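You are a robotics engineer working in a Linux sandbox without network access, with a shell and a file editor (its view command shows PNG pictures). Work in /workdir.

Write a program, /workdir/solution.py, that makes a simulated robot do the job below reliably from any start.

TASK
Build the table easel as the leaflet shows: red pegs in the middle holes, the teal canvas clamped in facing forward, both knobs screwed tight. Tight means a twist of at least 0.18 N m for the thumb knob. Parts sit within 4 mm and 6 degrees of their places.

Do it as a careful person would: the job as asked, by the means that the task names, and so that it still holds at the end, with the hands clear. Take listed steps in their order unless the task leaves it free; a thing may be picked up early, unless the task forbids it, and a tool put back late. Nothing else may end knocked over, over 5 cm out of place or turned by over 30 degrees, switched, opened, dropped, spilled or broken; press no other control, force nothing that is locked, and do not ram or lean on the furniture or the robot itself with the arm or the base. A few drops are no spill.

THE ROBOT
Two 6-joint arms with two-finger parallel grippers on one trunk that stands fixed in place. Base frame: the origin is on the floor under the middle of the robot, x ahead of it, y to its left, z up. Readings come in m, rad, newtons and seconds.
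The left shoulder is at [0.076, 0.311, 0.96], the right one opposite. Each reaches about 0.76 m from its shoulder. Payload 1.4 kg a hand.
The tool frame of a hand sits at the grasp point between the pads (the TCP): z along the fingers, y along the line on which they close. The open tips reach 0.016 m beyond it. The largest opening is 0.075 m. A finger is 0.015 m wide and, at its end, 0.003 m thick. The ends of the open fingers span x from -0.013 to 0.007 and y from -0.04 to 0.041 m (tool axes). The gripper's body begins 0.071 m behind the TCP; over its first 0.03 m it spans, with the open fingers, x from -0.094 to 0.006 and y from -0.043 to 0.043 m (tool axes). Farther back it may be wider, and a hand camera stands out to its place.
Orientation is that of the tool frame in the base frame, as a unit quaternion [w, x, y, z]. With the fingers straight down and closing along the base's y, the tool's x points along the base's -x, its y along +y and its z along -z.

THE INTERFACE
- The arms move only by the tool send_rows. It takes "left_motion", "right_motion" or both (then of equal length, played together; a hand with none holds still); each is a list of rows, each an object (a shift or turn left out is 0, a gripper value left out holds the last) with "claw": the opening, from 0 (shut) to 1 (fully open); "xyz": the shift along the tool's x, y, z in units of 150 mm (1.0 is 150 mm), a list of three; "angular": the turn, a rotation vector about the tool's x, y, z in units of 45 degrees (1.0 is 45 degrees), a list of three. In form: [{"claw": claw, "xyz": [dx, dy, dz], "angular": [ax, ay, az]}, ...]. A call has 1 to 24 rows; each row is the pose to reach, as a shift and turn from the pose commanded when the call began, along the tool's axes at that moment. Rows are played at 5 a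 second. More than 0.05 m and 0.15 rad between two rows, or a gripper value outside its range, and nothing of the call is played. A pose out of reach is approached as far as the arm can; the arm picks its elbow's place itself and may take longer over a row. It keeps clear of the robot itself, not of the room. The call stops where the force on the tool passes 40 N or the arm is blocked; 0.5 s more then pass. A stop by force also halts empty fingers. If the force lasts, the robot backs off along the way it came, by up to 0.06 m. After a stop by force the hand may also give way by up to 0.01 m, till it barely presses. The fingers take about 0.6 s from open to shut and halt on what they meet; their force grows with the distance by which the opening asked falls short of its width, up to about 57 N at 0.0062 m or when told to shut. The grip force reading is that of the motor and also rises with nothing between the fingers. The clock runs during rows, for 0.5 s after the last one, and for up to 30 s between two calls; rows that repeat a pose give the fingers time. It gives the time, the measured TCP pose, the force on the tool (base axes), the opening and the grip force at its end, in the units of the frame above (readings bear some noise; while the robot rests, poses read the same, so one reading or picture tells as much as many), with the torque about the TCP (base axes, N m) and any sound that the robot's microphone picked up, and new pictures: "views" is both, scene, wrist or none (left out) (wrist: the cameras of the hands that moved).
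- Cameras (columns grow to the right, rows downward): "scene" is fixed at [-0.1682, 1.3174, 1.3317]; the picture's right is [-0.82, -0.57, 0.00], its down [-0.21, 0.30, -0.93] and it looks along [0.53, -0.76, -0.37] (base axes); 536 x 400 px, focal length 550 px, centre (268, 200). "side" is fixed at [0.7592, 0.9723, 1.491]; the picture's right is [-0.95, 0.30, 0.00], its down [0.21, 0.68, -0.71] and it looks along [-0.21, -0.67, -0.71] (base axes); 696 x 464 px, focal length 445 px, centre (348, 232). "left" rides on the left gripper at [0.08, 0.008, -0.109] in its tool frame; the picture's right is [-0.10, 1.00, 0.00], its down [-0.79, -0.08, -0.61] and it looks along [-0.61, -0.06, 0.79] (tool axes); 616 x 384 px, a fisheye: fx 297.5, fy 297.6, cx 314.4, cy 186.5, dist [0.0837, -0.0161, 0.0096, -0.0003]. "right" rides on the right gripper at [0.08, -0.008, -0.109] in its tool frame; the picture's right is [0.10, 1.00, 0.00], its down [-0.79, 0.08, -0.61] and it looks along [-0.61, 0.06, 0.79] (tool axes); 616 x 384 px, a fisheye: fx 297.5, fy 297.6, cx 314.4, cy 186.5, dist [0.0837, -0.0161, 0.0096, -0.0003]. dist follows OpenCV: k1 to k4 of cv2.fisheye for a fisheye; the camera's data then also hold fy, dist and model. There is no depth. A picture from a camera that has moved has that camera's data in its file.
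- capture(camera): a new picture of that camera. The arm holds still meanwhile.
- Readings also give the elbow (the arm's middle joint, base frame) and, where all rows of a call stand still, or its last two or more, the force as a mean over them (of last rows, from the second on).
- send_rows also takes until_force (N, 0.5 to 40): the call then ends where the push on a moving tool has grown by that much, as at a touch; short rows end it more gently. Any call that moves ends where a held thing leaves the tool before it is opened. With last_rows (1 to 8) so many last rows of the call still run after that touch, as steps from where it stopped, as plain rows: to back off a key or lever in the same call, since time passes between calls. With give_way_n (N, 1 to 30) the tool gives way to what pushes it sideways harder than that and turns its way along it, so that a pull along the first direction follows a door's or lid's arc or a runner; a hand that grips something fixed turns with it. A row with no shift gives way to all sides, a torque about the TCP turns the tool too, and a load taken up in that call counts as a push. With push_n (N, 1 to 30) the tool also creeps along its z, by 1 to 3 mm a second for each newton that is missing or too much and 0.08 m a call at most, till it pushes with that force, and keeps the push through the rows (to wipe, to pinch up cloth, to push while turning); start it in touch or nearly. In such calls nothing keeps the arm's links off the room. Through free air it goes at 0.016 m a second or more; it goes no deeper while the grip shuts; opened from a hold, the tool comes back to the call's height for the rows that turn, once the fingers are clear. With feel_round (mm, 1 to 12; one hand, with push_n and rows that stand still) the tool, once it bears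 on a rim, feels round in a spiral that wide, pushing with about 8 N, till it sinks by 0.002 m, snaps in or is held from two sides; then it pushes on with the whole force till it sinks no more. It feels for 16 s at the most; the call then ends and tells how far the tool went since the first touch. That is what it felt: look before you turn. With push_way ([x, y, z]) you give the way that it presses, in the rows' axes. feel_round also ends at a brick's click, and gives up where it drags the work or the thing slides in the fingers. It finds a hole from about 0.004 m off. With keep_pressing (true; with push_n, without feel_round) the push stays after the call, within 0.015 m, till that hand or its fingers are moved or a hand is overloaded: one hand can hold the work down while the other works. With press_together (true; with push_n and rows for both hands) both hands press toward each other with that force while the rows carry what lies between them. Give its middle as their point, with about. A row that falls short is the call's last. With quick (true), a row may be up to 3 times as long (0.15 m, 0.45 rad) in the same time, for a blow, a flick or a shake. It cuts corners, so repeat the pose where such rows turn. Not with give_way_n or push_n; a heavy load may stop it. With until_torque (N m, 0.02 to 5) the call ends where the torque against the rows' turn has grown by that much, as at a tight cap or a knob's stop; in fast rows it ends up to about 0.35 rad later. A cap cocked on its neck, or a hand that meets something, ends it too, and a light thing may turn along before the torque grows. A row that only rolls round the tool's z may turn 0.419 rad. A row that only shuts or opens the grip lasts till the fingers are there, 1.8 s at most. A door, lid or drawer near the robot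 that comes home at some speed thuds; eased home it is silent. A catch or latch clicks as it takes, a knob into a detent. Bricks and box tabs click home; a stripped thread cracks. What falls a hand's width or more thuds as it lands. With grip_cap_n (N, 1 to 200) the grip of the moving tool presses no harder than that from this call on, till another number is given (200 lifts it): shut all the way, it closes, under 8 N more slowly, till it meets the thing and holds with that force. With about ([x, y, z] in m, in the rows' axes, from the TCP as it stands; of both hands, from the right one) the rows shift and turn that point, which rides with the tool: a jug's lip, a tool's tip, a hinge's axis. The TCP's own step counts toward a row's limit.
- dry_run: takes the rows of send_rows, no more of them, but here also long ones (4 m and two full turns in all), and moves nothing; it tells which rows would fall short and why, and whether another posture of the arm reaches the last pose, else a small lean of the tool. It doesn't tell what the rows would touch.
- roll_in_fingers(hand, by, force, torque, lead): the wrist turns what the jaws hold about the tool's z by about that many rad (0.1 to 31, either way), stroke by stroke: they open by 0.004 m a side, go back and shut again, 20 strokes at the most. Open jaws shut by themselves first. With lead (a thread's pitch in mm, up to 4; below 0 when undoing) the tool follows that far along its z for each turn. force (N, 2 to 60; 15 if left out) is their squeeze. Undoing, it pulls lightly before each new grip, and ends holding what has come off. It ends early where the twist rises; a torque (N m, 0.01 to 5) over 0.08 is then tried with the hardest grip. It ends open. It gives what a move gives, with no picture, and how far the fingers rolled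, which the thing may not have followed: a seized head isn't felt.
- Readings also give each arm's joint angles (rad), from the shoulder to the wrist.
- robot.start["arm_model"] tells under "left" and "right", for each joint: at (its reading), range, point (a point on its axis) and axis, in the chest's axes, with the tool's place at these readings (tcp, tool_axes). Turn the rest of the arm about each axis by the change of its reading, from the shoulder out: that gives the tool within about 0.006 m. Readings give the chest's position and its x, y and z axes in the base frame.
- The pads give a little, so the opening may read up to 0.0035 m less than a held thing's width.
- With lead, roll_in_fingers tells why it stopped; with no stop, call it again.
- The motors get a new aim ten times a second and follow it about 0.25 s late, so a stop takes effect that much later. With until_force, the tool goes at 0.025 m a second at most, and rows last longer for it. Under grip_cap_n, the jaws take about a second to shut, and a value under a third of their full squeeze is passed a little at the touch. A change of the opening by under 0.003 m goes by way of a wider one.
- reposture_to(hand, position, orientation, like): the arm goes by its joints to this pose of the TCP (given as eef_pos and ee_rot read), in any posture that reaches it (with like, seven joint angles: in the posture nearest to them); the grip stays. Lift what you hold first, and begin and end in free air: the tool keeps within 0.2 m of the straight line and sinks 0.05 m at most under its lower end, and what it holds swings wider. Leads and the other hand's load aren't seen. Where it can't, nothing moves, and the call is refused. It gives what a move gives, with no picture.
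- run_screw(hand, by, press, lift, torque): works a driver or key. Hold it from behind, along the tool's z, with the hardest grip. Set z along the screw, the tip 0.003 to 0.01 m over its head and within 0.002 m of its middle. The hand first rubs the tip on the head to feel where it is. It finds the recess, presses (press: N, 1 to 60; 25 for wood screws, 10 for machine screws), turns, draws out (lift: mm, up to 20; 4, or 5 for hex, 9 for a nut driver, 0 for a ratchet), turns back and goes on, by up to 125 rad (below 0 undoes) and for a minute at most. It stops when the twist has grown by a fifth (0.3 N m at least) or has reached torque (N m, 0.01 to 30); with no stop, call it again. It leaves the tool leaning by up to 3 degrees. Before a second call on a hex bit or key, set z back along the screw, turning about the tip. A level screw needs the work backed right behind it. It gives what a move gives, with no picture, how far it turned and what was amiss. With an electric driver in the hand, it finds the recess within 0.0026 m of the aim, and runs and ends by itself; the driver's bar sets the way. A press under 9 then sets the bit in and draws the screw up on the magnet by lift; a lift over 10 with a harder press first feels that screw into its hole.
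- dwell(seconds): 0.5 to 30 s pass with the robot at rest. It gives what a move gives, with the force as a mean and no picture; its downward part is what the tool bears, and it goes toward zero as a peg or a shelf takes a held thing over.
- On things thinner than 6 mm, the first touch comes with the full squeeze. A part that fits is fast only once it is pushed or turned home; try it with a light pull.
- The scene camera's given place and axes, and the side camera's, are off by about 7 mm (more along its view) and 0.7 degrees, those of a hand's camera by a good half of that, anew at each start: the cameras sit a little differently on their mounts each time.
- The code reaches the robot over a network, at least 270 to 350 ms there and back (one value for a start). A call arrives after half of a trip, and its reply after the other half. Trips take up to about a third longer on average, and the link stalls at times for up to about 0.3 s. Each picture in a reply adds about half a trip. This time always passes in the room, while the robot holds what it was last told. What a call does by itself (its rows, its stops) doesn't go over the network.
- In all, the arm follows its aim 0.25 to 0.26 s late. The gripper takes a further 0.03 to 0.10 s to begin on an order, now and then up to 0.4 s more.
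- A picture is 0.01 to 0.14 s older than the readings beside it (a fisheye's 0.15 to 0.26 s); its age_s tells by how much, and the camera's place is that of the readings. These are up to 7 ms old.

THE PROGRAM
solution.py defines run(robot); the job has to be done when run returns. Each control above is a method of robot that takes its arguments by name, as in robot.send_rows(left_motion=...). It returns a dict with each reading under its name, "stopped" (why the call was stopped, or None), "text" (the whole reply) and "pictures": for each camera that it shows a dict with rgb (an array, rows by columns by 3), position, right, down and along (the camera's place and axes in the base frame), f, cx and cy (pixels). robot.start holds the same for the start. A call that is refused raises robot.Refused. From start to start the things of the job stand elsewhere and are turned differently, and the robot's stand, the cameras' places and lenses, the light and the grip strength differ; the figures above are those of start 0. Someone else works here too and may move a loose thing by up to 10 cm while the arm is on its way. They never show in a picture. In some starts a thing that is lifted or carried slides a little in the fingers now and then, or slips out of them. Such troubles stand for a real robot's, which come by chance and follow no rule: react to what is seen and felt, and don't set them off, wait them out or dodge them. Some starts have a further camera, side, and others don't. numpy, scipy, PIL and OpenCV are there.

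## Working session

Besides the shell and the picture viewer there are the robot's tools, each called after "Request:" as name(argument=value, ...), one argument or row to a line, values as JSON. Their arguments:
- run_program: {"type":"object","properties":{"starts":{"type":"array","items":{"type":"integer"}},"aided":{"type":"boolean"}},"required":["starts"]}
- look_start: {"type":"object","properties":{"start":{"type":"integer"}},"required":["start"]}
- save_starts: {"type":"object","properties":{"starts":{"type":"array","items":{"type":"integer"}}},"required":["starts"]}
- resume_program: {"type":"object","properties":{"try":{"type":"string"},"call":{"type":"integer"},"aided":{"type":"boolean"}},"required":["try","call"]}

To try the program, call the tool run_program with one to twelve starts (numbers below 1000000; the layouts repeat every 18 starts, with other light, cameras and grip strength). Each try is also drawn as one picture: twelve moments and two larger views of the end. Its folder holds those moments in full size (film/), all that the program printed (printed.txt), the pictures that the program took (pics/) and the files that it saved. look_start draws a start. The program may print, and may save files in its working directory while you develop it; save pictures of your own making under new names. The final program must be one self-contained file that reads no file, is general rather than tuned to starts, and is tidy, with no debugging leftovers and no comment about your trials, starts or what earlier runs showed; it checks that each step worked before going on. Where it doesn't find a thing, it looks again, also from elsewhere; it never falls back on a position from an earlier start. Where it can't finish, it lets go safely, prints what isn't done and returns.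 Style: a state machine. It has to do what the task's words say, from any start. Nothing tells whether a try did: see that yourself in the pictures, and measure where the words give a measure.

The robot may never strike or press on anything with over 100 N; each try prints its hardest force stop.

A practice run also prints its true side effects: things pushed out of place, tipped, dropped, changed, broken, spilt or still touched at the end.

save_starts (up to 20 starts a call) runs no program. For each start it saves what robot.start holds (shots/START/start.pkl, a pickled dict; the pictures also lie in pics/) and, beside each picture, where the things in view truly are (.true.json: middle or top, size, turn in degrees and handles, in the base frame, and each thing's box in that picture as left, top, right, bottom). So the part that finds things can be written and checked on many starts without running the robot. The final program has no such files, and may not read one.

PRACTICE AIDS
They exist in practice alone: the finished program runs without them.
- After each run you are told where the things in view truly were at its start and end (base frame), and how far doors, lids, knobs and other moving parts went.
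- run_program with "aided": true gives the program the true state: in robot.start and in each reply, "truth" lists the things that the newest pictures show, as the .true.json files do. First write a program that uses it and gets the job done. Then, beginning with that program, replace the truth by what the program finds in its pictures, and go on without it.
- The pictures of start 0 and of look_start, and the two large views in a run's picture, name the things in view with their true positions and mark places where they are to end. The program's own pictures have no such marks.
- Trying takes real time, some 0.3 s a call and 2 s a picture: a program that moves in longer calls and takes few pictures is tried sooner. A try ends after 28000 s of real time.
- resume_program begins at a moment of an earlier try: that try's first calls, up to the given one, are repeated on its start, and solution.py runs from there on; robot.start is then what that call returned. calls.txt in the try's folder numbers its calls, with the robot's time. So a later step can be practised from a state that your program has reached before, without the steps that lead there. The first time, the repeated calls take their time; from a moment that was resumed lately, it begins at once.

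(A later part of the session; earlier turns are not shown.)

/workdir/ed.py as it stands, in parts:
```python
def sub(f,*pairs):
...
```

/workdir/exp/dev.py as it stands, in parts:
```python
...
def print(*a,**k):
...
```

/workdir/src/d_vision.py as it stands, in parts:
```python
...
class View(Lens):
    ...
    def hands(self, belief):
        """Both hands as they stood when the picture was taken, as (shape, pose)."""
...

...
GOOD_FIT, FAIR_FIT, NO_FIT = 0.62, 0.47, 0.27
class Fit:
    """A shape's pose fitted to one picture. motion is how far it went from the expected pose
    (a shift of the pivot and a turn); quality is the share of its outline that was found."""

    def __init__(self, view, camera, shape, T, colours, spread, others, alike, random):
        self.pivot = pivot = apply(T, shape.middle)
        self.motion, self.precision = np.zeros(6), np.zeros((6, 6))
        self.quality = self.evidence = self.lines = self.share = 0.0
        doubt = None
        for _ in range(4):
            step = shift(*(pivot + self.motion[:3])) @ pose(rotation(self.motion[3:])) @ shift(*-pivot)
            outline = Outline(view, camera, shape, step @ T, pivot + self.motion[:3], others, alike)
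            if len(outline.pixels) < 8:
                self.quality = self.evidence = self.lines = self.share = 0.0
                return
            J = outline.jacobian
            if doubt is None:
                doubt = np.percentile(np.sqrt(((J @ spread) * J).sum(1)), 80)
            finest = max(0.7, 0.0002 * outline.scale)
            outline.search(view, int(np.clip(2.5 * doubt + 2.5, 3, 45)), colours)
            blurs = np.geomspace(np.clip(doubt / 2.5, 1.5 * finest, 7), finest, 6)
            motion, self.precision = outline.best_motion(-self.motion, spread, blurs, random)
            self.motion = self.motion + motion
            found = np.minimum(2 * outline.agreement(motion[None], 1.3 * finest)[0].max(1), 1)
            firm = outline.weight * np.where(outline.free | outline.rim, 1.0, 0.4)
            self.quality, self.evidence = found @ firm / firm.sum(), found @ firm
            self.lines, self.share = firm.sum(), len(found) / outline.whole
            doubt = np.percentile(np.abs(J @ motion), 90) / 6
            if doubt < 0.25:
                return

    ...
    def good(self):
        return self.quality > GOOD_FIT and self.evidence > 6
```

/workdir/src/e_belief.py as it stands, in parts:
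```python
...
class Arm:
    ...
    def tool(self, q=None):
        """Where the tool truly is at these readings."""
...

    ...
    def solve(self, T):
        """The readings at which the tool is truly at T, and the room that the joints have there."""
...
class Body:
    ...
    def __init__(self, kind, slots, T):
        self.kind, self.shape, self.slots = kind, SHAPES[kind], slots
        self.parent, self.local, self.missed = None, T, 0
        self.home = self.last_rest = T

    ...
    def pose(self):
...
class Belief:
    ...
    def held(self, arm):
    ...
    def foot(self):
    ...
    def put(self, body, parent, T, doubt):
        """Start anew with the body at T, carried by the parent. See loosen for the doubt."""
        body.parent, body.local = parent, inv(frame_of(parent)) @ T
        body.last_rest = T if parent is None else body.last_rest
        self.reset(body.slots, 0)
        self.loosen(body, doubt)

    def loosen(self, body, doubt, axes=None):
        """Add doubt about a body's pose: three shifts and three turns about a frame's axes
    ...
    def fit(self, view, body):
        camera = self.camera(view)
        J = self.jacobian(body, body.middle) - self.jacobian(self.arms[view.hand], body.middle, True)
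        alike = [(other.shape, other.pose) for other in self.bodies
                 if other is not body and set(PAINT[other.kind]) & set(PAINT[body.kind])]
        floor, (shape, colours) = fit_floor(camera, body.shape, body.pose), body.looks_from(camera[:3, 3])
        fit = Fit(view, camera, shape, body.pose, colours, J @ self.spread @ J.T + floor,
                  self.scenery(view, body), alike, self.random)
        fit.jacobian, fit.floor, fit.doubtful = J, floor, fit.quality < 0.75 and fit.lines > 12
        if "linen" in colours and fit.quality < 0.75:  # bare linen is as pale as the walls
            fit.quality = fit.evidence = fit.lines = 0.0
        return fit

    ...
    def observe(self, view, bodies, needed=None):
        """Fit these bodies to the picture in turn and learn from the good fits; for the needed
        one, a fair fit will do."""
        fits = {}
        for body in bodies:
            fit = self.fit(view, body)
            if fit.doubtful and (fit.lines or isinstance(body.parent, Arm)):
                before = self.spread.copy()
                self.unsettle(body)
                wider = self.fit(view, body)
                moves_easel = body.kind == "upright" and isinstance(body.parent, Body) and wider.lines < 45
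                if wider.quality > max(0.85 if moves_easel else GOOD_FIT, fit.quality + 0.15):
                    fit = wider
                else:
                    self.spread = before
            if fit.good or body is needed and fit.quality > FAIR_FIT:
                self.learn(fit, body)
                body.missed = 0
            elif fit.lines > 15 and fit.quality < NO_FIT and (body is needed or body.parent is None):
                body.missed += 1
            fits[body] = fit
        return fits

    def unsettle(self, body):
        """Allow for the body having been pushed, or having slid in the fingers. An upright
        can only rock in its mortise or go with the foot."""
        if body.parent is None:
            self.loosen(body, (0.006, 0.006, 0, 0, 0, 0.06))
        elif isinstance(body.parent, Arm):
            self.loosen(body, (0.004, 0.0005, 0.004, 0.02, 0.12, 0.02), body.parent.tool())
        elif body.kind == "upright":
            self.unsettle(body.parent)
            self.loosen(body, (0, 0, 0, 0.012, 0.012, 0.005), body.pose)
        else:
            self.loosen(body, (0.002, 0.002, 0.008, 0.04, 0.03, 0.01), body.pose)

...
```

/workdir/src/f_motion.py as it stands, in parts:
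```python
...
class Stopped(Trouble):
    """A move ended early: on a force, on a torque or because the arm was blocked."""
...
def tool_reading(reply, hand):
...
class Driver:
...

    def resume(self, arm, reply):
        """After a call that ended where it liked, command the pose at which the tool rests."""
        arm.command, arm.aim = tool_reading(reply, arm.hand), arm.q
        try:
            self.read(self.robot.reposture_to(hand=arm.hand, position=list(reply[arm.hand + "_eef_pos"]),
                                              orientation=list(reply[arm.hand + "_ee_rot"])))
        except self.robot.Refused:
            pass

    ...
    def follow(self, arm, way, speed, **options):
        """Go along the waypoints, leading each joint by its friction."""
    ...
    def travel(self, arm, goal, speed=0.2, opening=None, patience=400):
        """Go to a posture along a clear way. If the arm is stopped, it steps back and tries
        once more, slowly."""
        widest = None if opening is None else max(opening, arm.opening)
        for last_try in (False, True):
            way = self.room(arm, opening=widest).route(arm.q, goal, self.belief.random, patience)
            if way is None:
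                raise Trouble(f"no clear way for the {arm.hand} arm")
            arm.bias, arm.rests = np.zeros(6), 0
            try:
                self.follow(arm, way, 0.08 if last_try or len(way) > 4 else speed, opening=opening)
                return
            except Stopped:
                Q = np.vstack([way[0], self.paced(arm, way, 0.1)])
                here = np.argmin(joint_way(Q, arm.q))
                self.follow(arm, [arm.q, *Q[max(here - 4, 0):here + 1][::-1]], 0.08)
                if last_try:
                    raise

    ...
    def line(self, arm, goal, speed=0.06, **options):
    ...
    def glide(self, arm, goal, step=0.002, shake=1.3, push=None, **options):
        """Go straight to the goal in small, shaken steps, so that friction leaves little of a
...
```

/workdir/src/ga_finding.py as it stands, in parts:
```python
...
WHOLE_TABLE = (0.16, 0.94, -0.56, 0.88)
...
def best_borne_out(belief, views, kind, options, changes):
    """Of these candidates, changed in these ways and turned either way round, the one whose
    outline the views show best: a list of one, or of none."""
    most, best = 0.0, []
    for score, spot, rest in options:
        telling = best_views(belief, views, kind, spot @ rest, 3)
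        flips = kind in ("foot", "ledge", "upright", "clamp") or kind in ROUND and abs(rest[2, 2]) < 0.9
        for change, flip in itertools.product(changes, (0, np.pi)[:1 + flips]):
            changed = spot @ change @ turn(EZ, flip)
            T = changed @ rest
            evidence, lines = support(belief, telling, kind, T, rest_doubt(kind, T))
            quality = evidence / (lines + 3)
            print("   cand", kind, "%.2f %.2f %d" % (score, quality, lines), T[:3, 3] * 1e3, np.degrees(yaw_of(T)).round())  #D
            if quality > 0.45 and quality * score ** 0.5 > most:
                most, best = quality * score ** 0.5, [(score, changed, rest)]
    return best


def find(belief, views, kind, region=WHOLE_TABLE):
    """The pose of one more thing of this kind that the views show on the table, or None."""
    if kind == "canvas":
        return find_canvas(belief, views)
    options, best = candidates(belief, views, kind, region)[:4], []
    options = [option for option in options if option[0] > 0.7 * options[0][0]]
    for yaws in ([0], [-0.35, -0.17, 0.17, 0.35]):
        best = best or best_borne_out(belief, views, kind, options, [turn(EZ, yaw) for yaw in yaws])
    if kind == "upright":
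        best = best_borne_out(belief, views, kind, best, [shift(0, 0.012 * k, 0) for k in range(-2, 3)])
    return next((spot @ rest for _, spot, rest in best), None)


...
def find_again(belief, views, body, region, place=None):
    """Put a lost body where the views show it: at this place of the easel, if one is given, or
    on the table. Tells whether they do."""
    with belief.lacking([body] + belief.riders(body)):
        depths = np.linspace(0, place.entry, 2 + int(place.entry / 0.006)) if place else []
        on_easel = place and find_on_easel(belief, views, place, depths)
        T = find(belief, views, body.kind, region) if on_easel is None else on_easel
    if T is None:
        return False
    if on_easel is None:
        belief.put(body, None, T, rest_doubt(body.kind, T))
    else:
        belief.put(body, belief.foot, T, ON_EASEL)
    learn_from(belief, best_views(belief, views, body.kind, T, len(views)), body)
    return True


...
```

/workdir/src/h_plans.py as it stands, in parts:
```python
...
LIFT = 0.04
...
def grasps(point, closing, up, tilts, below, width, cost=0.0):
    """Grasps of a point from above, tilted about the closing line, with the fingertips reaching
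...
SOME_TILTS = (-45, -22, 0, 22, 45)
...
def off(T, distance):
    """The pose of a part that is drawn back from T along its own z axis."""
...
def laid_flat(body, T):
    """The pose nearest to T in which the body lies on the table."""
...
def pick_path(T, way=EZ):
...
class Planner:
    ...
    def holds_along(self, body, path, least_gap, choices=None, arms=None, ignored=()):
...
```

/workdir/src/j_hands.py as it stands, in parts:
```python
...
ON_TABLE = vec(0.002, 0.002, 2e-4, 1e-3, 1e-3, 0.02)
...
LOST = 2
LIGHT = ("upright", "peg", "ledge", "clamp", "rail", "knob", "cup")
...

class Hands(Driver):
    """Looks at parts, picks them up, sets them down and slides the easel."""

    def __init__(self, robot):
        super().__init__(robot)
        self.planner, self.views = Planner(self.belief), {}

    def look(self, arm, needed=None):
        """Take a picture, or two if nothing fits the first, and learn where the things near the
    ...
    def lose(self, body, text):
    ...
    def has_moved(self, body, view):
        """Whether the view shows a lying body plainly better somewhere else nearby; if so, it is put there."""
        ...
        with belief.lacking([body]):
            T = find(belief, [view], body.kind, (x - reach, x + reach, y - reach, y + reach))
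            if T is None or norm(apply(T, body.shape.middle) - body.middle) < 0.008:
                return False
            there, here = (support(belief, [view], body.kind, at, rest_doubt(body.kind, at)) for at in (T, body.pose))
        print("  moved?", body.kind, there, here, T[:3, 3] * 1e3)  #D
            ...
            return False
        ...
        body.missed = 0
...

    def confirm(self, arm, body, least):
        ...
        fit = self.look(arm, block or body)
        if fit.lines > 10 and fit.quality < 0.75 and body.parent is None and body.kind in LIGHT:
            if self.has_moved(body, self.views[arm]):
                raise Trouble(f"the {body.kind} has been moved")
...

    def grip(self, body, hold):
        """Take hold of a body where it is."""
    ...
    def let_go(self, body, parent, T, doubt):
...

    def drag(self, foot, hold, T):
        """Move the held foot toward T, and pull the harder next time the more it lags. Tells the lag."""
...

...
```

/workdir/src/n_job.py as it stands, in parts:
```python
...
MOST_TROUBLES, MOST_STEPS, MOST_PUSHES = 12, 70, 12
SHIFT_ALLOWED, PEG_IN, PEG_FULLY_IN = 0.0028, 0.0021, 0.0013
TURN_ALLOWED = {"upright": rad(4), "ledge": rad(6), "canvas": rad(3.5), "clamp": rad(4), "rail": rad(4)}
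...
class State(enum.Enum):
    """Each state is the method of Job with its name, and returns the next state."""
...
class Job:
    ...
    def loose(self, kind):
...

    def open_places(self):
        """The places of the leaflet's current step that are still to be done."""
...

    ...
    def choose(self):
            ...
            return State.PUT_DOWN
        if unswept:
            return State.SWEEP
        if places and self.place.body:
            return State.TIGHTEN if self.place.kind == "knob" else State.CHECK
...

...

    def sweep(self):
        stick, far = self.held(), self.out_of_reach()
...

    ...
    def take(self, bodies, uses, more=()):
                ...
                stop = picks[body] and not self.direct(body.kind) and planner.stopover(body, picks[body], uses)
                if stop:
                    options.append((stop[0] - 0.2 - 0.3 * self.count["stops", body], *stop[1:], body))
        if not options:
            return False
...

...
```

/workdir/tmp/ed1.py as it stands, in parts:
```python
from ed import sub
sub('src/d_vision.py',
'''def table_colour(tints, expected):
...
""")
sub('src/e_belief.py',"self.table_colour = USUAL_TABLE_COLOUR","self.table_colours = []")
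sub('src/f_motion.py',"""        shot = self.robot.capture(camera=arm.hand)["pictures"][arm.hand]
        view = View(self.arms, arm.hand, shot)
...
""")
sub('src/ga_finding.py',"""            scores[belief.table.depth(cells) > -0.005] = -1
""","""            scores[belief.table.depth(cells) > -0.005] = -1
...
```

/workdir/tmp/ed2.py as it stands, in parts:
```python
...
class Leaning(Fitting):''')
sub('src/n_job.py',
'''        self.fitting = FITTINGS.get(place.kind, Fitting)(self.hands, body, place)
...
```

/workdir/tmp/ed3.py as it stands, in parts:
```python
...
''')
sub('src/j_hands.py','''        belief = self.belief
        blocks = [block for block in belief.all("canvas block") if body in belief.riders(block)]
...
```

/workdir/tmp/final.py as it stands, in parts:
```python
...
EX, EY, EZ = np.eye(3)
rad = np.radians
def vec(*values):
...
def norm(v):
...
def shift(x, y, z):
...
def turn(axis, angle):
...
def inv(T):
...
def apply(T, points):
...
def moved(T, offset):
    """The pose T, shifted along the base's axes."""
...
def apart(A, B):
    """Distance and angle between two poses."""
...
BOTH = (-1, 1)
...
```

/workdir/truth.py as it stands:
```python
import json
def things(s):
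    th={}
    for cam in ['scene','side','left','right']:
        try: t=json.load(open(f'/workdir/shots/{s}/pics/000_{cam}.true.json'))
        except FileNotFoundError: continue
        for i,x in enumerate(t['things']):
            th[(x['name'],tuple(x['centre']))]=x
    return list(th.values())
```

```bash
cd /workdir && sed -n 1,300p src/h_plans.py
```

```text
from g_survey import *

# ---------------------------------------------------------------- where to take hold of the parts

TIP_REACH, TIP_HALF_WIDTH = 0.0154, 0.0065
LIFT = 0.04
HOVER = 0.018
CELL = 0.0025
BLOCK_SHIFT, BLOCK_TURN = 0.043, rad(26)
SKEWS = rad((8, 16, 24))
FIXED = ("peg block", "canvas block", "canvas", "leaflet")
EASEL_HEIGHT = 0.29
LINK_PIECE = Shape([turned((LINK_RADIUS, -LINK_RADIUS), (LINK_RADIUS, LINK_RADIUS))[::2]])


class Grasp:
    """The tool's pose in a part's frame, the part's width there, and how unwelcome it is."""

    def __init__(self, T, width, cost):
        self.T, self.width, self.cost = T, width, cost


def grasps(point, closing, up, tilts, below, width, cost=0.0):
    """Grasps of a point from above, tilted about the closing line, with the fingertips reaching
    so far below the point."""
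    found = []
    for tilt in rad(tilts):
        z = -up * np.cos(tilt) + np.cross(closing, up) * np.sin(tilt)
        ahead = min((below - TIP_HALF_WIDTH * abs(np.sin(tilt))) / np.cos(tilt), TIP_REACH)
        found += [Grasp(frame(point + z * (ahead - TIP_REACH), z, s * closing), width,
                        cost + 0.02 * tilt ** 2) for s in BOTH]
    return found


def edge_grasps(tilt, height):
    """Grasps of the canvas by the strips that stand out beside the uprights."""
    found = []
    for side, s in itertools.product(BOTH, BOTH):
        z = vec(-side * np.cos(tilt), 0, -np.sin(tilt))
        tip = vec(side * (0.0635 + TIP_HALF_WIDTH * np.sin(tilt)), 0, height)
        found.append(Grasp(frame(tip - TIP_REACH * z, z, s * EY), 0.016, 0.03 * tilt))
    return found


def corner_grasps(x, tilt):
    """Grasps of a runner of the foot by the corner that stands out behind the back bar; they
    slip off more easily than others."""
    z = vec(0, -np.sin(tilt), -np.cos(tilt))
    return [Grasp(frame(vec(x, 0.0926, 0.027) - (TIP_REACH + 0.0035) * z, z, s * EX), 0.028, 0.3)
            for s in BOTH]


TILTS = (-52, -45, -35, -20, 0, 20, 35, 45, 52)
SOME_TILTS = (-45, -22, 0, 22, 45)
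CORNER_GRASPS = [g for x in (-0.099, 0.099) for tilt in (25, 38, 50) for g in corner_grasps(x, rad(tilt))]
GRASPS = {
    "upright": [g for z in (0.07, 0.085, 0.105, 0.13)
                for g in grasps(vec(0, 0, z), EX, EY, (-45, -30, -15, 0, 15, 30), 0.005, 0.020,
                                2 * abs(z - 0.085))],
    "peg": (grasps(vec(0, 0, 0.0095), EX, EY, TILTS, 0.0055, 0.014)
            + grasps(vec(0, 0, -0.002), EZ, EY, (0, 20, 35, 45, 52), 0.0055, 0.036, 0.2)
            + grasps(vec(0, 0, 0.009), EX, EZ, (0, 15, 30, 45), 0.0055, 0.014)),
    "ledge": [g for x in (-0.11, -0.095, -0.08, -0.04, 0, 0.04, 0.08, 0.095, 0.11)
              for g in grasps(vec(x, 0, 0.007), EY, EZ, TILTS, 0.0055, 0.058, abs(x))],
    "canvas": [g for tilt in (0, 15, 30, 45, 60, 75, 90) for z in (0.06, 0.086)[tilt > 45:]
               for g in edge_grasps(rad(tilt), z)],
    "clamp": [g for x in (-0.055, -0.035, -0.015, 0, 0.015, 0.035, 0.055)
              for g in grasps(vec(x, 0, 0.010), EY, EZ, TILTS, 0.008, 0.048, 2 * abs(x))],
    "rail": [g for x in (0, 0.025, 0.05)
             for g in grasps(vec(x, 0, 0.006), EY, EZ, TILTS, 0.005, 0.022, 3 * x)],
    "knob": grasps(vec(0, 0, 0.012), EY, EZ, (0, 15, 25, 35, 45, 52), 0.007, 0.0275),
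    "cup": grasps(vec(0, 0, 0.022), EY, EZ, (0, 20, 35, 45, 52), 0.006, 0.038),
    "foot": ([g for x in (-0.05, 0, 0.05)
              for g in grasps(vec(x, 0.0776, 0.02), EY, EZ, SOME_TILTS, 0.015, 0.030, abs(x) + 0.03)]
             + [g for x in (-0.099, 0.099) for y in (-0.088, 0.035)
                for g in grasps(vec(x, y, 0.02), EX, EZ, SOME_TILTS, 0.012, 0.028, 0.1)]
             + CORNER_GRASPS
             + [Grasp(BAR @ g.T, g.width, g.cost)
                for g in grasps(vec(0, 0, -0.015), EY, EZ, SOME_TILTS[1:-1], 0.02, 0.038)]),
}


# The shut fingertips just before the lower half of a peg's head.
POKE_GAP = 0.005
POKES = [Grasp(shift(0, -0.007 - 0.012 * rise, 0.016 + POKE_GAP) @ turn(EX, -rise) @ turn(EY, np.pi + aside)
               @ turn(EZ, roll) @ shift(0, 0, -TIP_REACH), 0.0, 0.3 * aside ** 2)
         for aside, rise, roll in rad(list(itertools.product((-36, -18, 0, 18, 36), (-8, 0, 7), (0, 90, 180))))]


def grasps_at(place):
    return POKES if place.covered else GRASPS[place.kind]


def opening_for(width, room_each_side):
    """The opening that leaves so much room round something this wide; shut jaws stay shut."""
    return min(width + 2 * room_each_side, FULL_OPENING) * (width > 0.002)


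def ease(spare):
    """What it is worth that the joints keep this far from their limits; below 0: not feasible."""
    return np.where(spare > 0.04, 0.3 + 0.7 * np.tanh(spare / 0.2), -1.0)


def nominal_spare(hand, poses):
    """The room that the joints have at these poses of the tool, leaving the arm's errors aside."""
    return joint_room(*inverse(hand, poses))


class Hold:
    """A way for an arm to hold a part: a grasp, the part's spin in it, and what it is worth.
    The hand comes in against its way."""

    def __init__(self, arm, grasp, spin, worth, skew=0.0):
        self.arm, self.grasp, self.spin, self.worth, self.skew = arm, grasp, spin, worth, skew
        self.T, self.gap, self.way = spin @ grasp.T, FAR, EZ

    def opening(self, room_each_side):
        return opening_for(self.grasp.width + 0.025 * abs(self.skew), room_each_side)


def best_worth(holds):
    return max((hold.worth for hold in holds), default=-1.0)


def reachable_holds(arm, kind, choices, path):
    """The holds, best first, with which the arm can follow this path of the part."""
    if not choices:
        return []
    tools = SPINS[kind] @ np.array([g.T for g in choices])[:, None]
    Q, spare = arm.solve(np.array(path)[:, None, None] @ tools)
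    worth = ease(spare.min(0)) - 0.03 * (Q[0, ..., 4:] ** 2).sum(-1)
    holds = [Hold(arm, choices[i], SPINS[kind][j], worth[i, j] - choices[i].cost)
             for i, j in np.argwhere(worth > 0)]
    return sorted(holds, key=lambda hold: -hold.worth)


def skewed_holds(arm, kind, choices, T, skew):
    """Holds with the jaws askew on a lying part, which turns into line as they shut."""
    holds, up = [], T[2, :3]
    for grasp in choices:
        spin = SPINS[kind][np.argmin((T @ SPINS[kind] @ grasp.T)[:, 2, 2]
                                     + np.abs((T @ SPINS[kind] @ grasp.T)[:, 2, 1]))]
        for spin in SPINS[kind] if len(SPINS[kind]) == 2 else [spin]:
            pivot = apply(spin @ grasp.T, 0.01 * EZ)
            spin = shift(*pivot) @ turn(up, skew) @ shift(*-pivot) @ spin
            worth = ease(arm.solve(np.array(pick_path(T)) @ spin @ grasp.T)[1].min())
            if worth > 0:
                holds.append(Hold(arm, grasp, spin, worth - grasp.cost - 0.8 * abs(skew), skew))
    return holds


def off(T, distance):
    """The pose of a part that is drawn back from T along its own z axis."""
    return T @ shift(0, 0, distance)


def laid_flat(body, T):
    """The pose nearest to T in which the body lies on the table."""
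    lying = LYING[body.kind]
    options = [T @ spin @ inv(lying) for spin in SPINS[body.kind]]
    best = max(options, key=lambda option: option[2, 2])
    level = turn(EZ, np.arctan2(best[1, 0] - best[0, 1], best[0, 0] + best[1, 1])) @ lying
    offset = apply(T, body.shape.middle) - apply(level, body.shape.middle)
    return moved(level, vec(offset[0], offset[1], TABLE_Z))


def pick_path(T, way=EZ):
    return [moved(T, z * way) for z in (0, 0.012, LIFT)]


def level_tools(kind, grasp):
    """The tool's poses for this grasp that come from above, with level jaws, as the part lies."""
    tools = SPINS[kind] @ grasp.T
    vertical = (LYING[kind] @ tools)[:, 2]
    return tools[(np.abs(vertical[:, 1]) < 0.2) & (vertical[:, 2] < 0.1)]


def fit_path(place, seat):
    return [off(seat, d) for d in np.linspace(place.drop, place.entry + HOVER, 3 + int(place.entry / 0.04))]


def fitting_tools(place, earlier):
    """The grasps that can be had from the table, each with the tool's poses in the foot's frame
    at which it leaves the hand clear of the easel all the way in."""
    standing = shift(0, 0, TABLE_Z)
    easel = [(SHAPES["foot"], standing)] + [(SHAPES[p.kind], standing @ p.local) for p in earlier]
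    found = []
    for grasp in grasps_at(place):
        tools, opening = SPINS[place.kind] @ grasp.T, opening_for(grasp.width, 0.007)
        lying = standing @ LYING[place.kind] @ shift(0, 0, 0.006 * (place.kind == "canvas"))
        if not place.covered and hand_gaps(lying @ tools, opening, [], True).max() < 0.003:
            continue
        for T in fit_path(place, standing @ place.local):
            tools = tools[hand_gaps(T @ tools, opening, easel) > 0.002] if len(tools) else tools
        found += [(grasp, place.local @ tool, off(place.local, place.entry + HOVER) @ tool)
                  for tool in tools[::1 + len(tools) // 7]]
    return found


def fitting_worth(arm, tools, feet):
    """For each pose of the foot, the worth of the best of these tools for the arm."""
    spare = np.minimum(*(arm.solve(feet[:, None] @ np.array([tool[k] for tool in tools]))[1] for k in (1, 2)))
    return (ease(spare) - [tool[0].cost for tool in tools]).max(1)


def placed_as(bodies):
    return [(body.shape, body.pose) for body in bodies]


def thinned(points, cell=0.012):
    """One of the points for each small cell of space."""
    return points[np.unique(np.round(points / cell), axis=0, return_index=True)[1]]


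def clearance_map(placed):
    """Over a grid on the table, the distance to the nearest of these placed shapes."""
    free = np.ones((480, 800), np.uint8)
    for shape, T in placed:
        for solid in shape.solids:
            cells = (apply(T, solid.corners)[:, 1::-1] + vec(0.9, 0)) / CELL
            cv2.fillConvexPoly(free, cv2.convexHull(np.round(cells).astype(np.int32)), 0)
    return cv2.distanceTransform(free, cv2.DIST_L2, 5) * CELL


def clearance_at(grid, x, y):
    return grid[np.clip(np.round(x / CELL).astype(int), 0, len(grid) - 1),
                np.clip(np.round((y + 0.9) / CELL).astype(int), 0, grid.shape[1] - 1)]


def homeness(block, poses):
    """Above 0 for the poses that are near enough to where a block stood at first."""
    E = inv(block.home) @ poses
    return np.minimum(1 - np.linalg.norm(E[..., :2, 3], axis=-1) / BLOCK_SHIFT,
                      1 - np.arcsin(np.minimum(np.abs(E[..., 1, 0]), 1)) / BLOCK_TURN)


def swept_by(hold, path):
    """The room that the hand takes along a part's path, and the arm at its start, as (shape, pose)."""
    balls = link_balls(*hold.arm.links(hold.arm.solve(path[0] @ hold.T)[0])[1:])
    return ([(shape, T @ hold.T) for T in path for shape in (jaws(50), PALM, CAMERA)]
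            + [(LINK_PIECE, shift(*ball)) for ball in balls if ball[2] < TABLE_Z + EASEL_HEIGHT + LINK_RADIUS])


class Planner:
    """Chooses arms, grasps and spots on the table. Holds that have failed are worth less. The
    more often a body was found too crowded to be picked up, the closer the hand may cut it."""

    def __init__(self, belief):
        self.belief, self.failed, self.crowded = belief, collections.Counter(), collections.Counter()

    def clear_holds(self, holds, body, path, least_gap, ignored=()):
        """Those of the holds that keep the hand clear of all else along the part's path; each
        is charged for coming close."""
        rest = self.belief.placed([body, *ignored, *self.belief.arms.values()])
        own = [(b.shape, path[0] @ inv(body.pose) @ b.pose) for b in self.belief.bodies
               if b is body or b.parent is body]
        found, groups = [], {}
        daring = min(self.crowded[body], 3) * (body.parent is None and np.allclose(path[0], body.pose))
        for hold in holds:
            groups.setdefault((hold.arm, hold.opening(0.007)), []).append(hold)
        for (arm, opening), group in groups.items():
            tips = lowest(jaws(round(opening * 1000)), path[0] @ np.array([hold.T for hold in group]))
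            group = [hold for hold, z in zip(group, tips) if z > -0.0015]
            for T in path:
                if not group:
                    break
                Q = arm.solve(T @ np.array([hold.T for hold in group]))[0]
                gaps = Room(arm, opening, rest + own * (T is path[0])).gaps(Q, True)
                for hold, gap in zip(group, gaps):
                    hold.gap = min(gap, hold.gap)
                group = [hold for hold in group if hold.gap > least_gap - 0.002 * daring]
            for hold in group:
                hold.worth -= 60 * max(0.0065 - hold.gap, 0) / (1 + daring) + 0.25 * self.failed[body, arm, hold.grasp]
            found += group
        return sorted(found, key=lambda hold: -hold.worth)

    def holds_along(self, body, path, least_gap, choices=None, arms=None, ignored=()):
        holds = [hold for arm in arms or self.belief.arms.values()
                 for hold in reachable_holds(arm, body.kind, choices or GRASPS[body.kind], path)]
        return self.clear_holds(holds, body, path, least_gap, ignored)

    def picks(self, body, T, **options):
        """The ways to pick the body up, or to set it down, at the pose T."""
        return self.holds_along(body, pick_path(T), 0.003, **options)

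    def fittings(self, body, place, least_gap=0.0008, **options):
        """The ways to hold the body while it goes into its place."""
        seat = self.belief.foot.pose @ place.local
        return self.holds_along(body, fit_path(place, seat), least_gap, **{"choices": grasps_at(place), **options})

    def all_picks(self, body, ignored=()):
        """The ways to pick the body up where it is; if none is easy, also those with the jaws askew."""
        picks = self.picks(body, body.pose, ignored=ignored)
        if body.pose[2, 2] > 0.9 and body.kind in ROUND or best_worth(picks) > 0.7 and body.kind != "canvas":
            return picks
        choices = [grasp for grasp in GRASPS[body.kind] if grasp.width == GRASPS[body.kind][0].width]
        holds = [hold for arm in self.belief.arms.values() for skew in SKEWS for s in BOTH
                 for hold in skewed_holds(arm, body.kind, choices, body.pose, s * skew)]
        picks += self.clear_holds(holds, body, pick_path(body.pose), 0.003, ignored)
        block = self.belief.block_under(body)
```

```bash
cd /workdir && export PYTHONPATH=$PYTHONPATH:/workdir && cat > tmp/e1.py <<'EOF'
from ed import sub
sub('src/d_vision.py',
'''    (a shift of the pivot and a turn); quality is the share of its outline that was found."""''',
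'''    (a shift of the pivot and a turn) and surprise how unlikely that was; quality is the share of
    its outline that was found."""''',
'''        self.motion, self.precision = np.zeros(6), np.zeros((6, 6))
''','''        self.motion, self.precision, self.spread = np.zeros(6), np.zeros((6, 6)), spread
''',
'''        return self.quality > GOOD_FIT and self.evidence > 6
''','''        return self.quality > GOOD_FIT and self.evidence > 6

    @property
    def surprise(self):
        return self.motion @ np.linalg.solve(self.spread, self.motion)
''')
sub('src/e_belief.py',
'''        if "linen" in colours and fit.quality < 0.75:  # bare linen is as pale as the walls
''','''        fit.pale = "linen" in colours
        if fit.pale and fit.quality < 0.75:  # bare linen is as pale as the walls
''',
'''        fits = {}
        for body in bodies:
            fit = self.fit(view, body)
            if fit.doubtful and (fit.lines or isinstance(body.parent, Arm)):
                before = self.spread.copy()
                self.unsettle(body)
                wider = self.fit(view, body)
                moves_easel = body.kind == "upright" and isinstance(body.parent, Body) and wider.lines < 45
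                if wider.quality > max(0.85 if moves_easel else GOOD_FIT, fit.quality + 0.15):
                    fit = wider
                else:
                    self.spread = before
            if fit.good''','''        fits, easel_seen = {}, False
        for body in bodies:
            fit = self.fit(view, body)
            if fit.doubtful and (fit.lines or isinstance(body.parent, Arm)):
                fit = self.fit_more_widely(view, body, fit, easel_seen)
            easel_seen |= fit.good and fit.lines > 20 and (body.kind == "foot" or isinstance(body.parent, Body))
            if fit.good''',
'''    def unsettle(self, body):
        """Allow for the body having been pushed, or having slid in the fingers. An upright
        can only rock in its mortise or go with the foot."""
''','''    def fit_more_widely(self, view, body, fit, easel_seen):
        """Fit a body anew as if it had been disturbed. The new fit has to be the better by the
        more the farther it strays; otherwise the old one stands."""
        before = self.spread.copy()
        moves_easel = body.kind == "upright" and isinstance(body.parent, Body) and not easel_seen
        for disturbed in (body, body.parent)[:1 + moves_easel]:
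            self.unsettle(disturbed)
        wider = self.fit(view, body)
        gain, least = wider.quality - fit.quality, 0.85 if moves_easel and wider.lines < 45 else GOOD_FIT
        if wider.quality > least and gain > 0.15 and gain * wider.lines > wider.surprise and wider.lines > 20 * wider.pale:
            print("  wide fit", body.kind, "%.2f %.2f %d %.1f" % (fit.quality, wider.quality, wider.lines, wider.surprise), moves_easel, wider.motion[:3] * 1e3)  #D
            return wider
        self.spread = before
        return fit

    def unsettle(self, body):
        """Allow for the body having been pushed, or having slid in the fingers. An upright
        can only rock in its mortise."""
''',
'''            self.unsettle(body.parent)
            self.loosen(body, (0, 0, 0, 0.012''','''            self.loosen(body, (0, 0, 0, 0.012''')
sub('src/f_motion.py',
'''            if stop:
                self.resume(arm, reply)
            if held''','''            for halted in self.arms.values():
                if stop and (halted is arm or f"{halted.hand} hand" in stop):
                    self.resume(halted)
            if held''',
'''    def resume(self, arm, reply):
        """After a call that ended where it liked, command the pose at which the tool rests."""
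''','''    def resume(self, arm):
        """After a call that ended where it liked, command the pose at which the tool rests."""
        reply = self.reply
''',
'''                self.follow(arm, way, 0.08 if last_try or len(way) > 4 else speed, opening=opening)
                return
''','''                reply = self.follow(arm, way, 0.08 if last_try or len(way) > 4 else speed, opening=opening)
                if apart(arm.command, tool_reading(reply, arm.hand))[0] < 0.04:
                    return
                self.resume(arm)
                raise Stopped(f"the {arm.hand} hand is not where it was sent")
''')
sub('src/ga_finding.py',
'''            if quality > 0.45 and quality * score ** 0.5 > most:
                most, best = quality * score ** 0.5, [(score, changed, rest)]
''','''            merit = score ** 0.5 * evidence / (lines + (30 if kind == "upright" else 3))
            if quality > 0.45 and merit > most:
                most, best = merit, [(score, changed, rest)]
''',
'''def find(belief, views, kind, region=WHOLE_TABLE):
    """The pose of one more thing of this kind that the views show on the table, or None."""
''','''def find(belief, views, kind, region=WHOLE_TABLE, fallen=False):
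    """The pose of one more thing of this kind that the views show on the table, or None.
    An upright that has fallen may have come to rest on its narrow side."""
''',
'''    for yaws in ([0], [-0.35''','''    if kind == "upright" and fallen:
        options += [(0.8 * score, spot, shift(0, 0, 0.003) @ rest @ turn(EZ, np.pi / 2)) for score, spot, rest in options]
    for yaws in ([0], [-0.35''',
'''        T = find(belief, views, body.kind, region) if on_easel is None else on_easel''',
'''        T = find(belief, views, body.kind, region, body.handled) if on_easel is None else on_easel''')
sub('src/e_belief.py',
'''        self.parent, self.local, self.missed = None, T, 0
''','''        self.parent, self.local, self.missed, self.handled = None, T, 0, False
''',
'''        body.last_rest = T if parent is None else body.last_rest
''','''        body.last_rest = T if parent is None else body.last_rest
        body.handled |= parent is not None
''')
sub('src/j_hands.py',
'''            T = find(belief, [view], body.kind, (x - reach, x + reach, y - reach, y + reach))
            if T is None or norm(apply(T, body.shape.middle) - body.middle) < 0.008:
                return False
''','''            T = find(belief, [view], body.kind, (x - reach, x + reach, y - reach, y + reach), body.handled)
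            if T is None or lies_alike(body, T):
                return False
''',
'''        if fit.lines > 10 and fit.quality < 0.75 and body.parent is None and body.kind in LIGHT:
''','''        sure = 0.85 if body.kind == "upright" else 0.75  # an upright looks much the same end for end
        if fit.lines > 10 and fit.quality < sure and body.parent is None and body.kind in LIGHT:
''',
'''class Hands(Driver):''','''def lies_alike(body, T):
    """Whether a body at T would lie about where and as it is believed to."""
    same_way = T[:3, 2] @ body.pose[:3, 2] > 0 and is_on_edge(body.kind, T) == is_on_edge(body.kind, body.pose)
    return (same_way or body.kind != "upright") and norm(apply(T, body.shape.middle) - body.middle) < 0.008


def is_on_edge(kind, T):
    return kind == "upright" and abs(T[2, 0]) > 0.9


class Hands(Driver):''',
'''    def drag(self, foot, hold, T):''','''    def topple(self, body, hold, rolled):
        """Roll a body to a pose beyond its balance, and let it fall flat from there."""
        arm = hold.arm
        self.grip(body, hold)
        for T in (moved(body.pose, 0.008 * EZ), moved(rolled, 0.006 * EZ), rolled):
            self.glide(arm, T @ inv(body.local), 0.004, 0.7)
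        self.let_go(body, None, laid_flat(body, rolled), ON_TABLE * vec(3, 3, 1, 1, 1, 2))
        self.line(arm, off(arm.tool(), -LIFT), 0.04)
        body.missed = LOST

    def drag(self, foot, hold, T):''')
sub('src/h_plans.py',
'''GRASPS = {
''','''NARROW_GRASPS = [g for z in (0.085, 0.12, 0.155) for g in grasps(vec(0.005, 0, z), EY, EX, SOME_TILTS, 0.005, 0.014)]
GRASPS = {
''')
sub('src/n_job.py',
'''0.0028, 0.0021, 0.0013''','''0.0028, 0.0016, 0.0013''',
'''    SWEEP = ''','''    TOPPLE = "lay an upright flat that rests on its narrow side"
    SWEEP = ''',
'''    def open_places(self):''','''    def on_edge(self):
        return [body for body in self.loose("upright") if is_on_edge(body.kind, body.pose)]

    def open_places(self):''',
'''        if unswept:
            return State.SWEEP
''','''        if self.on_edge() and not self.held():
            return State.TOPPLE
        if unswept:
            return State.SWEEP
''',
'''    def sweep(self):''','''    def topple(self):
        body = self.on_edge()[0]
        options = [(hold, rolled) for rolled in (moved(body.pose @ turn(EZ, s * rad(50)), 0.0035 * EZ) for s in BOTH)
                   for hold in self.planner.holds_along(body, pick_path(body.pose) + [rolled], 0.003, NARROW_GRASPS)]
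        if not options:
            self.hands.lose(body, "rests on its narrow side where no hand can lay it flat")
        hold, rolled = max(options, key=lambda option: option[0].worth)
        self.hold = body, hold.arm, hold.grasp
        self.hands.topple(body, hold, rolled)
        return State.CHOOSE

    def sweep(self):''')
EOF
python3 tmp/e1.py; grep -n "resume(" src/*.py exp/stop2.py dev.py dry.py; grep -n "unsettle" src/*.py; cat exp/stop2.py; cat final.py; cat b.sh; for d in runs/026_* runs/027_*; do echo $d $(tail -n 1 $d/calls.txt | cut -c1-60) $(grep -a "^==\|^--\|^\[" $d/log.txt | tail -n 1 | cut -c1-80); done; grep -ah "hand)" runs/027_176*/log.txt | head -3
```

```text
src/f_motion.py:229:                    self.resume(halted)
src/f_motion.py:236:    def resume(self, arm):
src/f_motion.py:297:                self.resume(arm)
src/e_belief.py:312:            self.unsettle(disturbed)
src/e_belief.py:321:    def unsettle(self, body):
_T0=_time.time()
STOP=lambda job,state: _time.time()-_T0>3700 or sum(v for k,v in job.count.items() if k[0]=='troubles')>14
import glob,re,sys
txt=''
for f in sorted(glob.glob('/workdir/src/*.py'),key=lambda f:f.replace('_',' ')):
    s=re.sub(r'^from [a-z]+_\w+ import \*\n','',open(f).read(),flags=re.M)
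    s=''.join(l for l in s.splitlines(True) if not l.rstrip().endswith('#D'))
    txt+=s.strip('\n')+'\n\n\n'
txt=txt.rstrip('\n')+'\n'; out=sys.argv[1] if len(sys.argv)>1 else '/workdir/solution.py'
compile(txt,out,'exec'); open(out,'w').write(txt); print(out,len(txt.splitlines()),'lines')
#!/bin/bash
cd /workdir; python3 build.py src/*.py exp/logger.py exp/dev.py exp/job.py $@
runs/026_start148 992 2320.3 s send_rows == LEAVE clamp 6 call 991 t 2314 cpu 162
runs/026_start158 1315 3148.1 s send_rows == LEAVE cup 10 call 1314 t 3141 cpu 212
runs/026_start159 1409 3225.9 s send_rows == LEAVE peg 3 call 1408 t 3220 cpu 171
runs/026_start160 682 1556.9 s send_rows == LEAVE knob 9 call 681 t 1553 cpu 117
runs/026_start161 854 1968.2 s send_rows == LEAVE peg 3 call 852 t 1959 cpu 109
runs/026_start162 1167 2685.7 s send_rows == LEAVE peg 3 call 1165 t 2678 cpu 178
runs/026_start165 972 2196.2 s send_rows == LEAVE peg 3 call 971 t 2190 cpu 137
runs/026_start167 306 855.3 s send_rows == LEAVE peg 2 call 305 t 848 cpu 110
runs/026_start168 836 1932.0 s send_rows == LEAVE peg 3 call 834 t 1923 cpu 132
runs/026_start170 224 562.4 s send_rows == LEAVE peg 3 call 223 t 527 cpu 163
runs/026_start172 971 2309.9 s send_rows == LEAVE knob 9 call 970 t 2306 cpu 195
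runs/026_start174 1128 2573.7 s send_rows == LEAVE peg 3 call 1126 t 2565 cpu 177
runs/027_start175 383 988.7 s send_rows == LEAVE upright 1 call 382 t 982 cpu 141
runs/027_start176 1147 2732.1 s send_rows == LEAVE canvas 5 call 1145 t 2724 cpu 174
runs/027_start178 936 2149.6 s send_rows == LEAVE clamp 6 call 934 t 2142 cpu 171
runs/027_start181 917 2118.6 s send_rows == RECOVER peg 3 call 917 t 2119 cpu 162
runs/027_start182 1178 2804.4 s send_rows == LEAVE knob 8 call 1177 t 2800 cpu 197
runs/027_start185 1035 2368.1 s send_rows == LEAVE canvas 5 call 1033 t 2360 cpu 187
runs/027_start187 1137 2621.8 s send_rows == LEAVE canvas 5 call 1136 t 2616 cpu 151
runs/027_start188 866 2005.9 s send_rows == LEAVE canvas 5 call 864 t 1998 cpu 129
runs/027_start189 1235 2829.3 s send_rows == LEAVE canvas 5 call 1234 t 2824 cpu 207
runs/027_start190 344 801.9 s send_rows == LEAVE canvas 5 call 340 t 778 cpu 86
runs/027_start191 1017 2320.9 s send_rows == LEAVE canvas 5 call 1015 t 2312 cpu 151
runs/027_start192 1104 2457.2 s send_rows == LEAVE canvas 5 call 1103 t 2452 cpu 144grep: runs/027_176*/log.txt: No such file or directory
```

```bash
cd /workdir && cat dev.py | head -120; ls runs | tail -14; ls runs/027_175* | head -20
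```

```text
# offline helpers that work with the real modules
import sys; sys.path.insert(0,'/workdir/src')
from lg import *
import glob,os
import re
for _f in sorted(glob.glob('/workdir/src/*.py')): exec(compile(re.sub(r'^from [a-z]_\w+ import \*','',open(_f).read(),flags=re.M),_f,'exec'))
from truth import things
import time
import time as _time
KIND={'easel foot':'foot','easel upright':'upright','stop peg':'peg','palette cup':'cup','easel ledge':'ledge','teal canvas':'canvas','canvas clamp':'clamp','head rail':'rail','thumb knob':'knob','peg block':'peg block','canvas block':'canvas block','easel leaflet':'leaflet'}
def true_pose(x):
    c=x['centre'];y=rad(x['yaw']);k=KIND[x['name']]
    if k=='upright': return flat(c[0],c[1],0.747,y)@turn(EX,-np.pi/2)@shift(0,0,-0.1335)
    if k=='peg': return flat(*c,y)@turn(EX,PEGSIGN*rad(x['tilt']))@shift(0,0,0.002)
    return flat(c[0],c[1],x['foot_top_z'][0],y)
PEGSIGN=-1
def pic(p): return {**p,'rgb':img(p)[:,:,::-1]} if 'png' in p else p
def overlay(B,view,s=2,bodies=None,box=None,gamma=0.75,fingers=False,none=False):
    im=cv2.resize((255*(view.image[:,:,::-1]/255).clip(0,1)**gamma).astype(np.uint8),None,fx=s,fy=s,interpolation=cv2.INTER_CUBIC)
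    C=B.camera(view); eye=C[:3,3]
    items=[(b.shape,b.pose,B.scenery(view,b)) for b in (bodies or B.bodies)]
    if none: items=[]
    if fingers: items+=[(sh,T,[]) for sh,T in B.arms[view.hand].gripper()]
    for sh,T,oth in items:
        k,P,_,_=sh.edges_seen_from(apply(inv(T),eye)); P=P[~sh.hides(apply(inv(T),eye),sh.points[k],-0.0003)]; P=apply(T,P); P=P[~hidden(eye,P,oth,0)]
        Pc=apply(inv(C),P); Pc=Pc[Pc[:,2]>0.01]
        for u in (view.project(Pc)+.5)*s-.5:
            if 0<=u[0]<im.shape[1]-1 and 0<=u[1]<im.shape[0]-1: cv2.circle(im,(int(round(u[0])),int(round(u[1]))),1 if s>2.5 else 0,(255,255,0),-1)
    if box: im=im[int(box[1]*s):int(box[3]*s),int(box[0]*s):int(box[2]*s)]
    return im
def start_belief(r):
    B=Belief({h:inv(meas(r,h))@camera_pose(r['pictures'][h]) for h in HANDS})
    for h in HANDS: B.arms[h].q=inverse(h,meas(r,h))[0]
    return B
def view_of(B,h,p):
    a=B.arms[h]; a.__dict__.setdefault('table_colours',[]); return View(B.arms,h,pic(p))
exec(open('/workdir/exp/dev.py').read())
import functools
@functools.lru_cache(3)
def looks(run):
    """(call index, hand, picture, belief after the look)"""
    out=[]; last=None
    for name,kw,r in load(run):
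        if name=='capture': last=(kw['camera'],r['pictures'][kw['camera']])
        if name=='note' and kw['what']=='state' and last: out.append((r[0],*last,r[1])); last=None
    return out
def scene_at(item):
    n,h,p,st=item; B=thaw(st); return B,view_of(B,h,p)
def film(run,calls,s=1.25,cols=2,out='tmp/a.png',box=None,raw=False):
    ims=[]
    for it in looks(run):
        if it[0] in calls:
            B,v=scene_at(it); bx=box[it[0]] if isinstance(box,dict) else box
            im=np.ascontiguousarray(overlay(B,v,s,box=bx,none=raw))
            cv2.putText(im,'%d %s'%(it[0],it[1]),(5,20),0,0.6,(0,255,255),2); ims.append(im)
    sheet(ims,cols,out)
def closeups(runs,kind,point,size=0.03,n=6,px=300,out='tmp/a.png',cols=6,cond=None,lines=True,gamma=0.75):
    """the nearest unhidden views of a point of a part, as virtual pinhole crops"""
    C_=[]
    for run in runs:
        for it in looks(run):
            B=thaw(it[3]); a=B.arms[it[1]]; v=a.lens; C=a.tool()@a.camera_in_tool()
            for b in B.all(kind):
                P=apply(b.pose,point); c=apply(inv(C),P)
                if c[2]<0.02 or not v.inside(v.project(c),25) or hidden(C[:3,3],P[None],[(o.shape,o.pose) for o in B.bodies if o is not b],0.003)[0]: continue
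                d=unit(apply(inv(b.pose),C[:3,3])-point)
                if cond and not cond(b,d): continue
                C_.append((norm(c),d,run,it,B.bodies.index(b)))
    C_.sort(key=lambda x:x[0]); ch=[]
    for c in C_:
        if all(norm(c[1]-o[1])>0.2 for o in ch): ch.append(c)
    ims=[]
    for dist,d,run,it,k in ch[:n]:
        B,v=scene_at(it); b=B.bodies[k]; C=B.camera(v); eye=C[:3,3]; P=apply(b.pose,point)
        F=frame(eye,P-eye,-b.pose[:3,2] if abs(d[2])<0.9 else b.pose[:3,1]); u=(np.arange(px)-px/2+.5)/px*size
        G=np.dstack([*np.meshgrid(u,u),np.full((px,px),dist)])
        im=sample(np.array(pic(it[2])['rgb'],np.float32),v.project(apply(inv(C)@F,G)),cv2.INTER_LANCZOS4); im=np.ascontiguousarray((255*(im[:,:,::-1]/255).clip(0,1)**gamma).astype(np.uint8))
        if lines:
            kk,Q,_,_=b.shape.edges_seen_from(apply(inv(b.pose),eye)); Q=Q[~b.shape.hides(apply(inv(b.pose),eye),b.shape.points[kk],-0.0003)]; Q=apply(inv(F)@b.pose,Q)
            for x,y in Q[:,:2]/Q[:,2:]*dist/size*px+px/2: cv2.circle(im,(int(x),int(y)),1,(255,255,0),-1)
        cv2.putText(im,'%s %d d%.0f'%(run[5:],it[0],dist*1e3),(3,12),0,0.4,(0,255,255)); ims.append(im)
    sheet(ims,cols,out)
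Arm.recent={}
def jobs(run): return [r for name,kw,r in load(run) if name=='note' and kw['what']=='job']
def job_at(run,call,state=None):
    it=[j for j in jobs(run) if j[0]==call and state in (None,j[1])][-1]; return thaw(it[2])
def job_from(B):
    J=Job.__new__(Job); J.hands=Hands.__new__(Hands); J.belief=J.hands.belief=B; J.planner=J.hands.planner=Planner(B); J.arms=J.hands.arms=B.arms
    J.steps=leaflet_steps(); J.places=sum(J.steps,[]); J.place=J.places[0]; J.count=collections.Counter(); J.shunned=[]; J.keep_out=[]; J.obstacle=None; return J
026_start172
026_start174
027_start175
027_start176
027_start178
027_start181
027_start182
027_start185
027_start187
027_start188
027_start189
027_start190
027_start191
027_start192ls: cannot access 'runs/027_175*': No such file or directory
```

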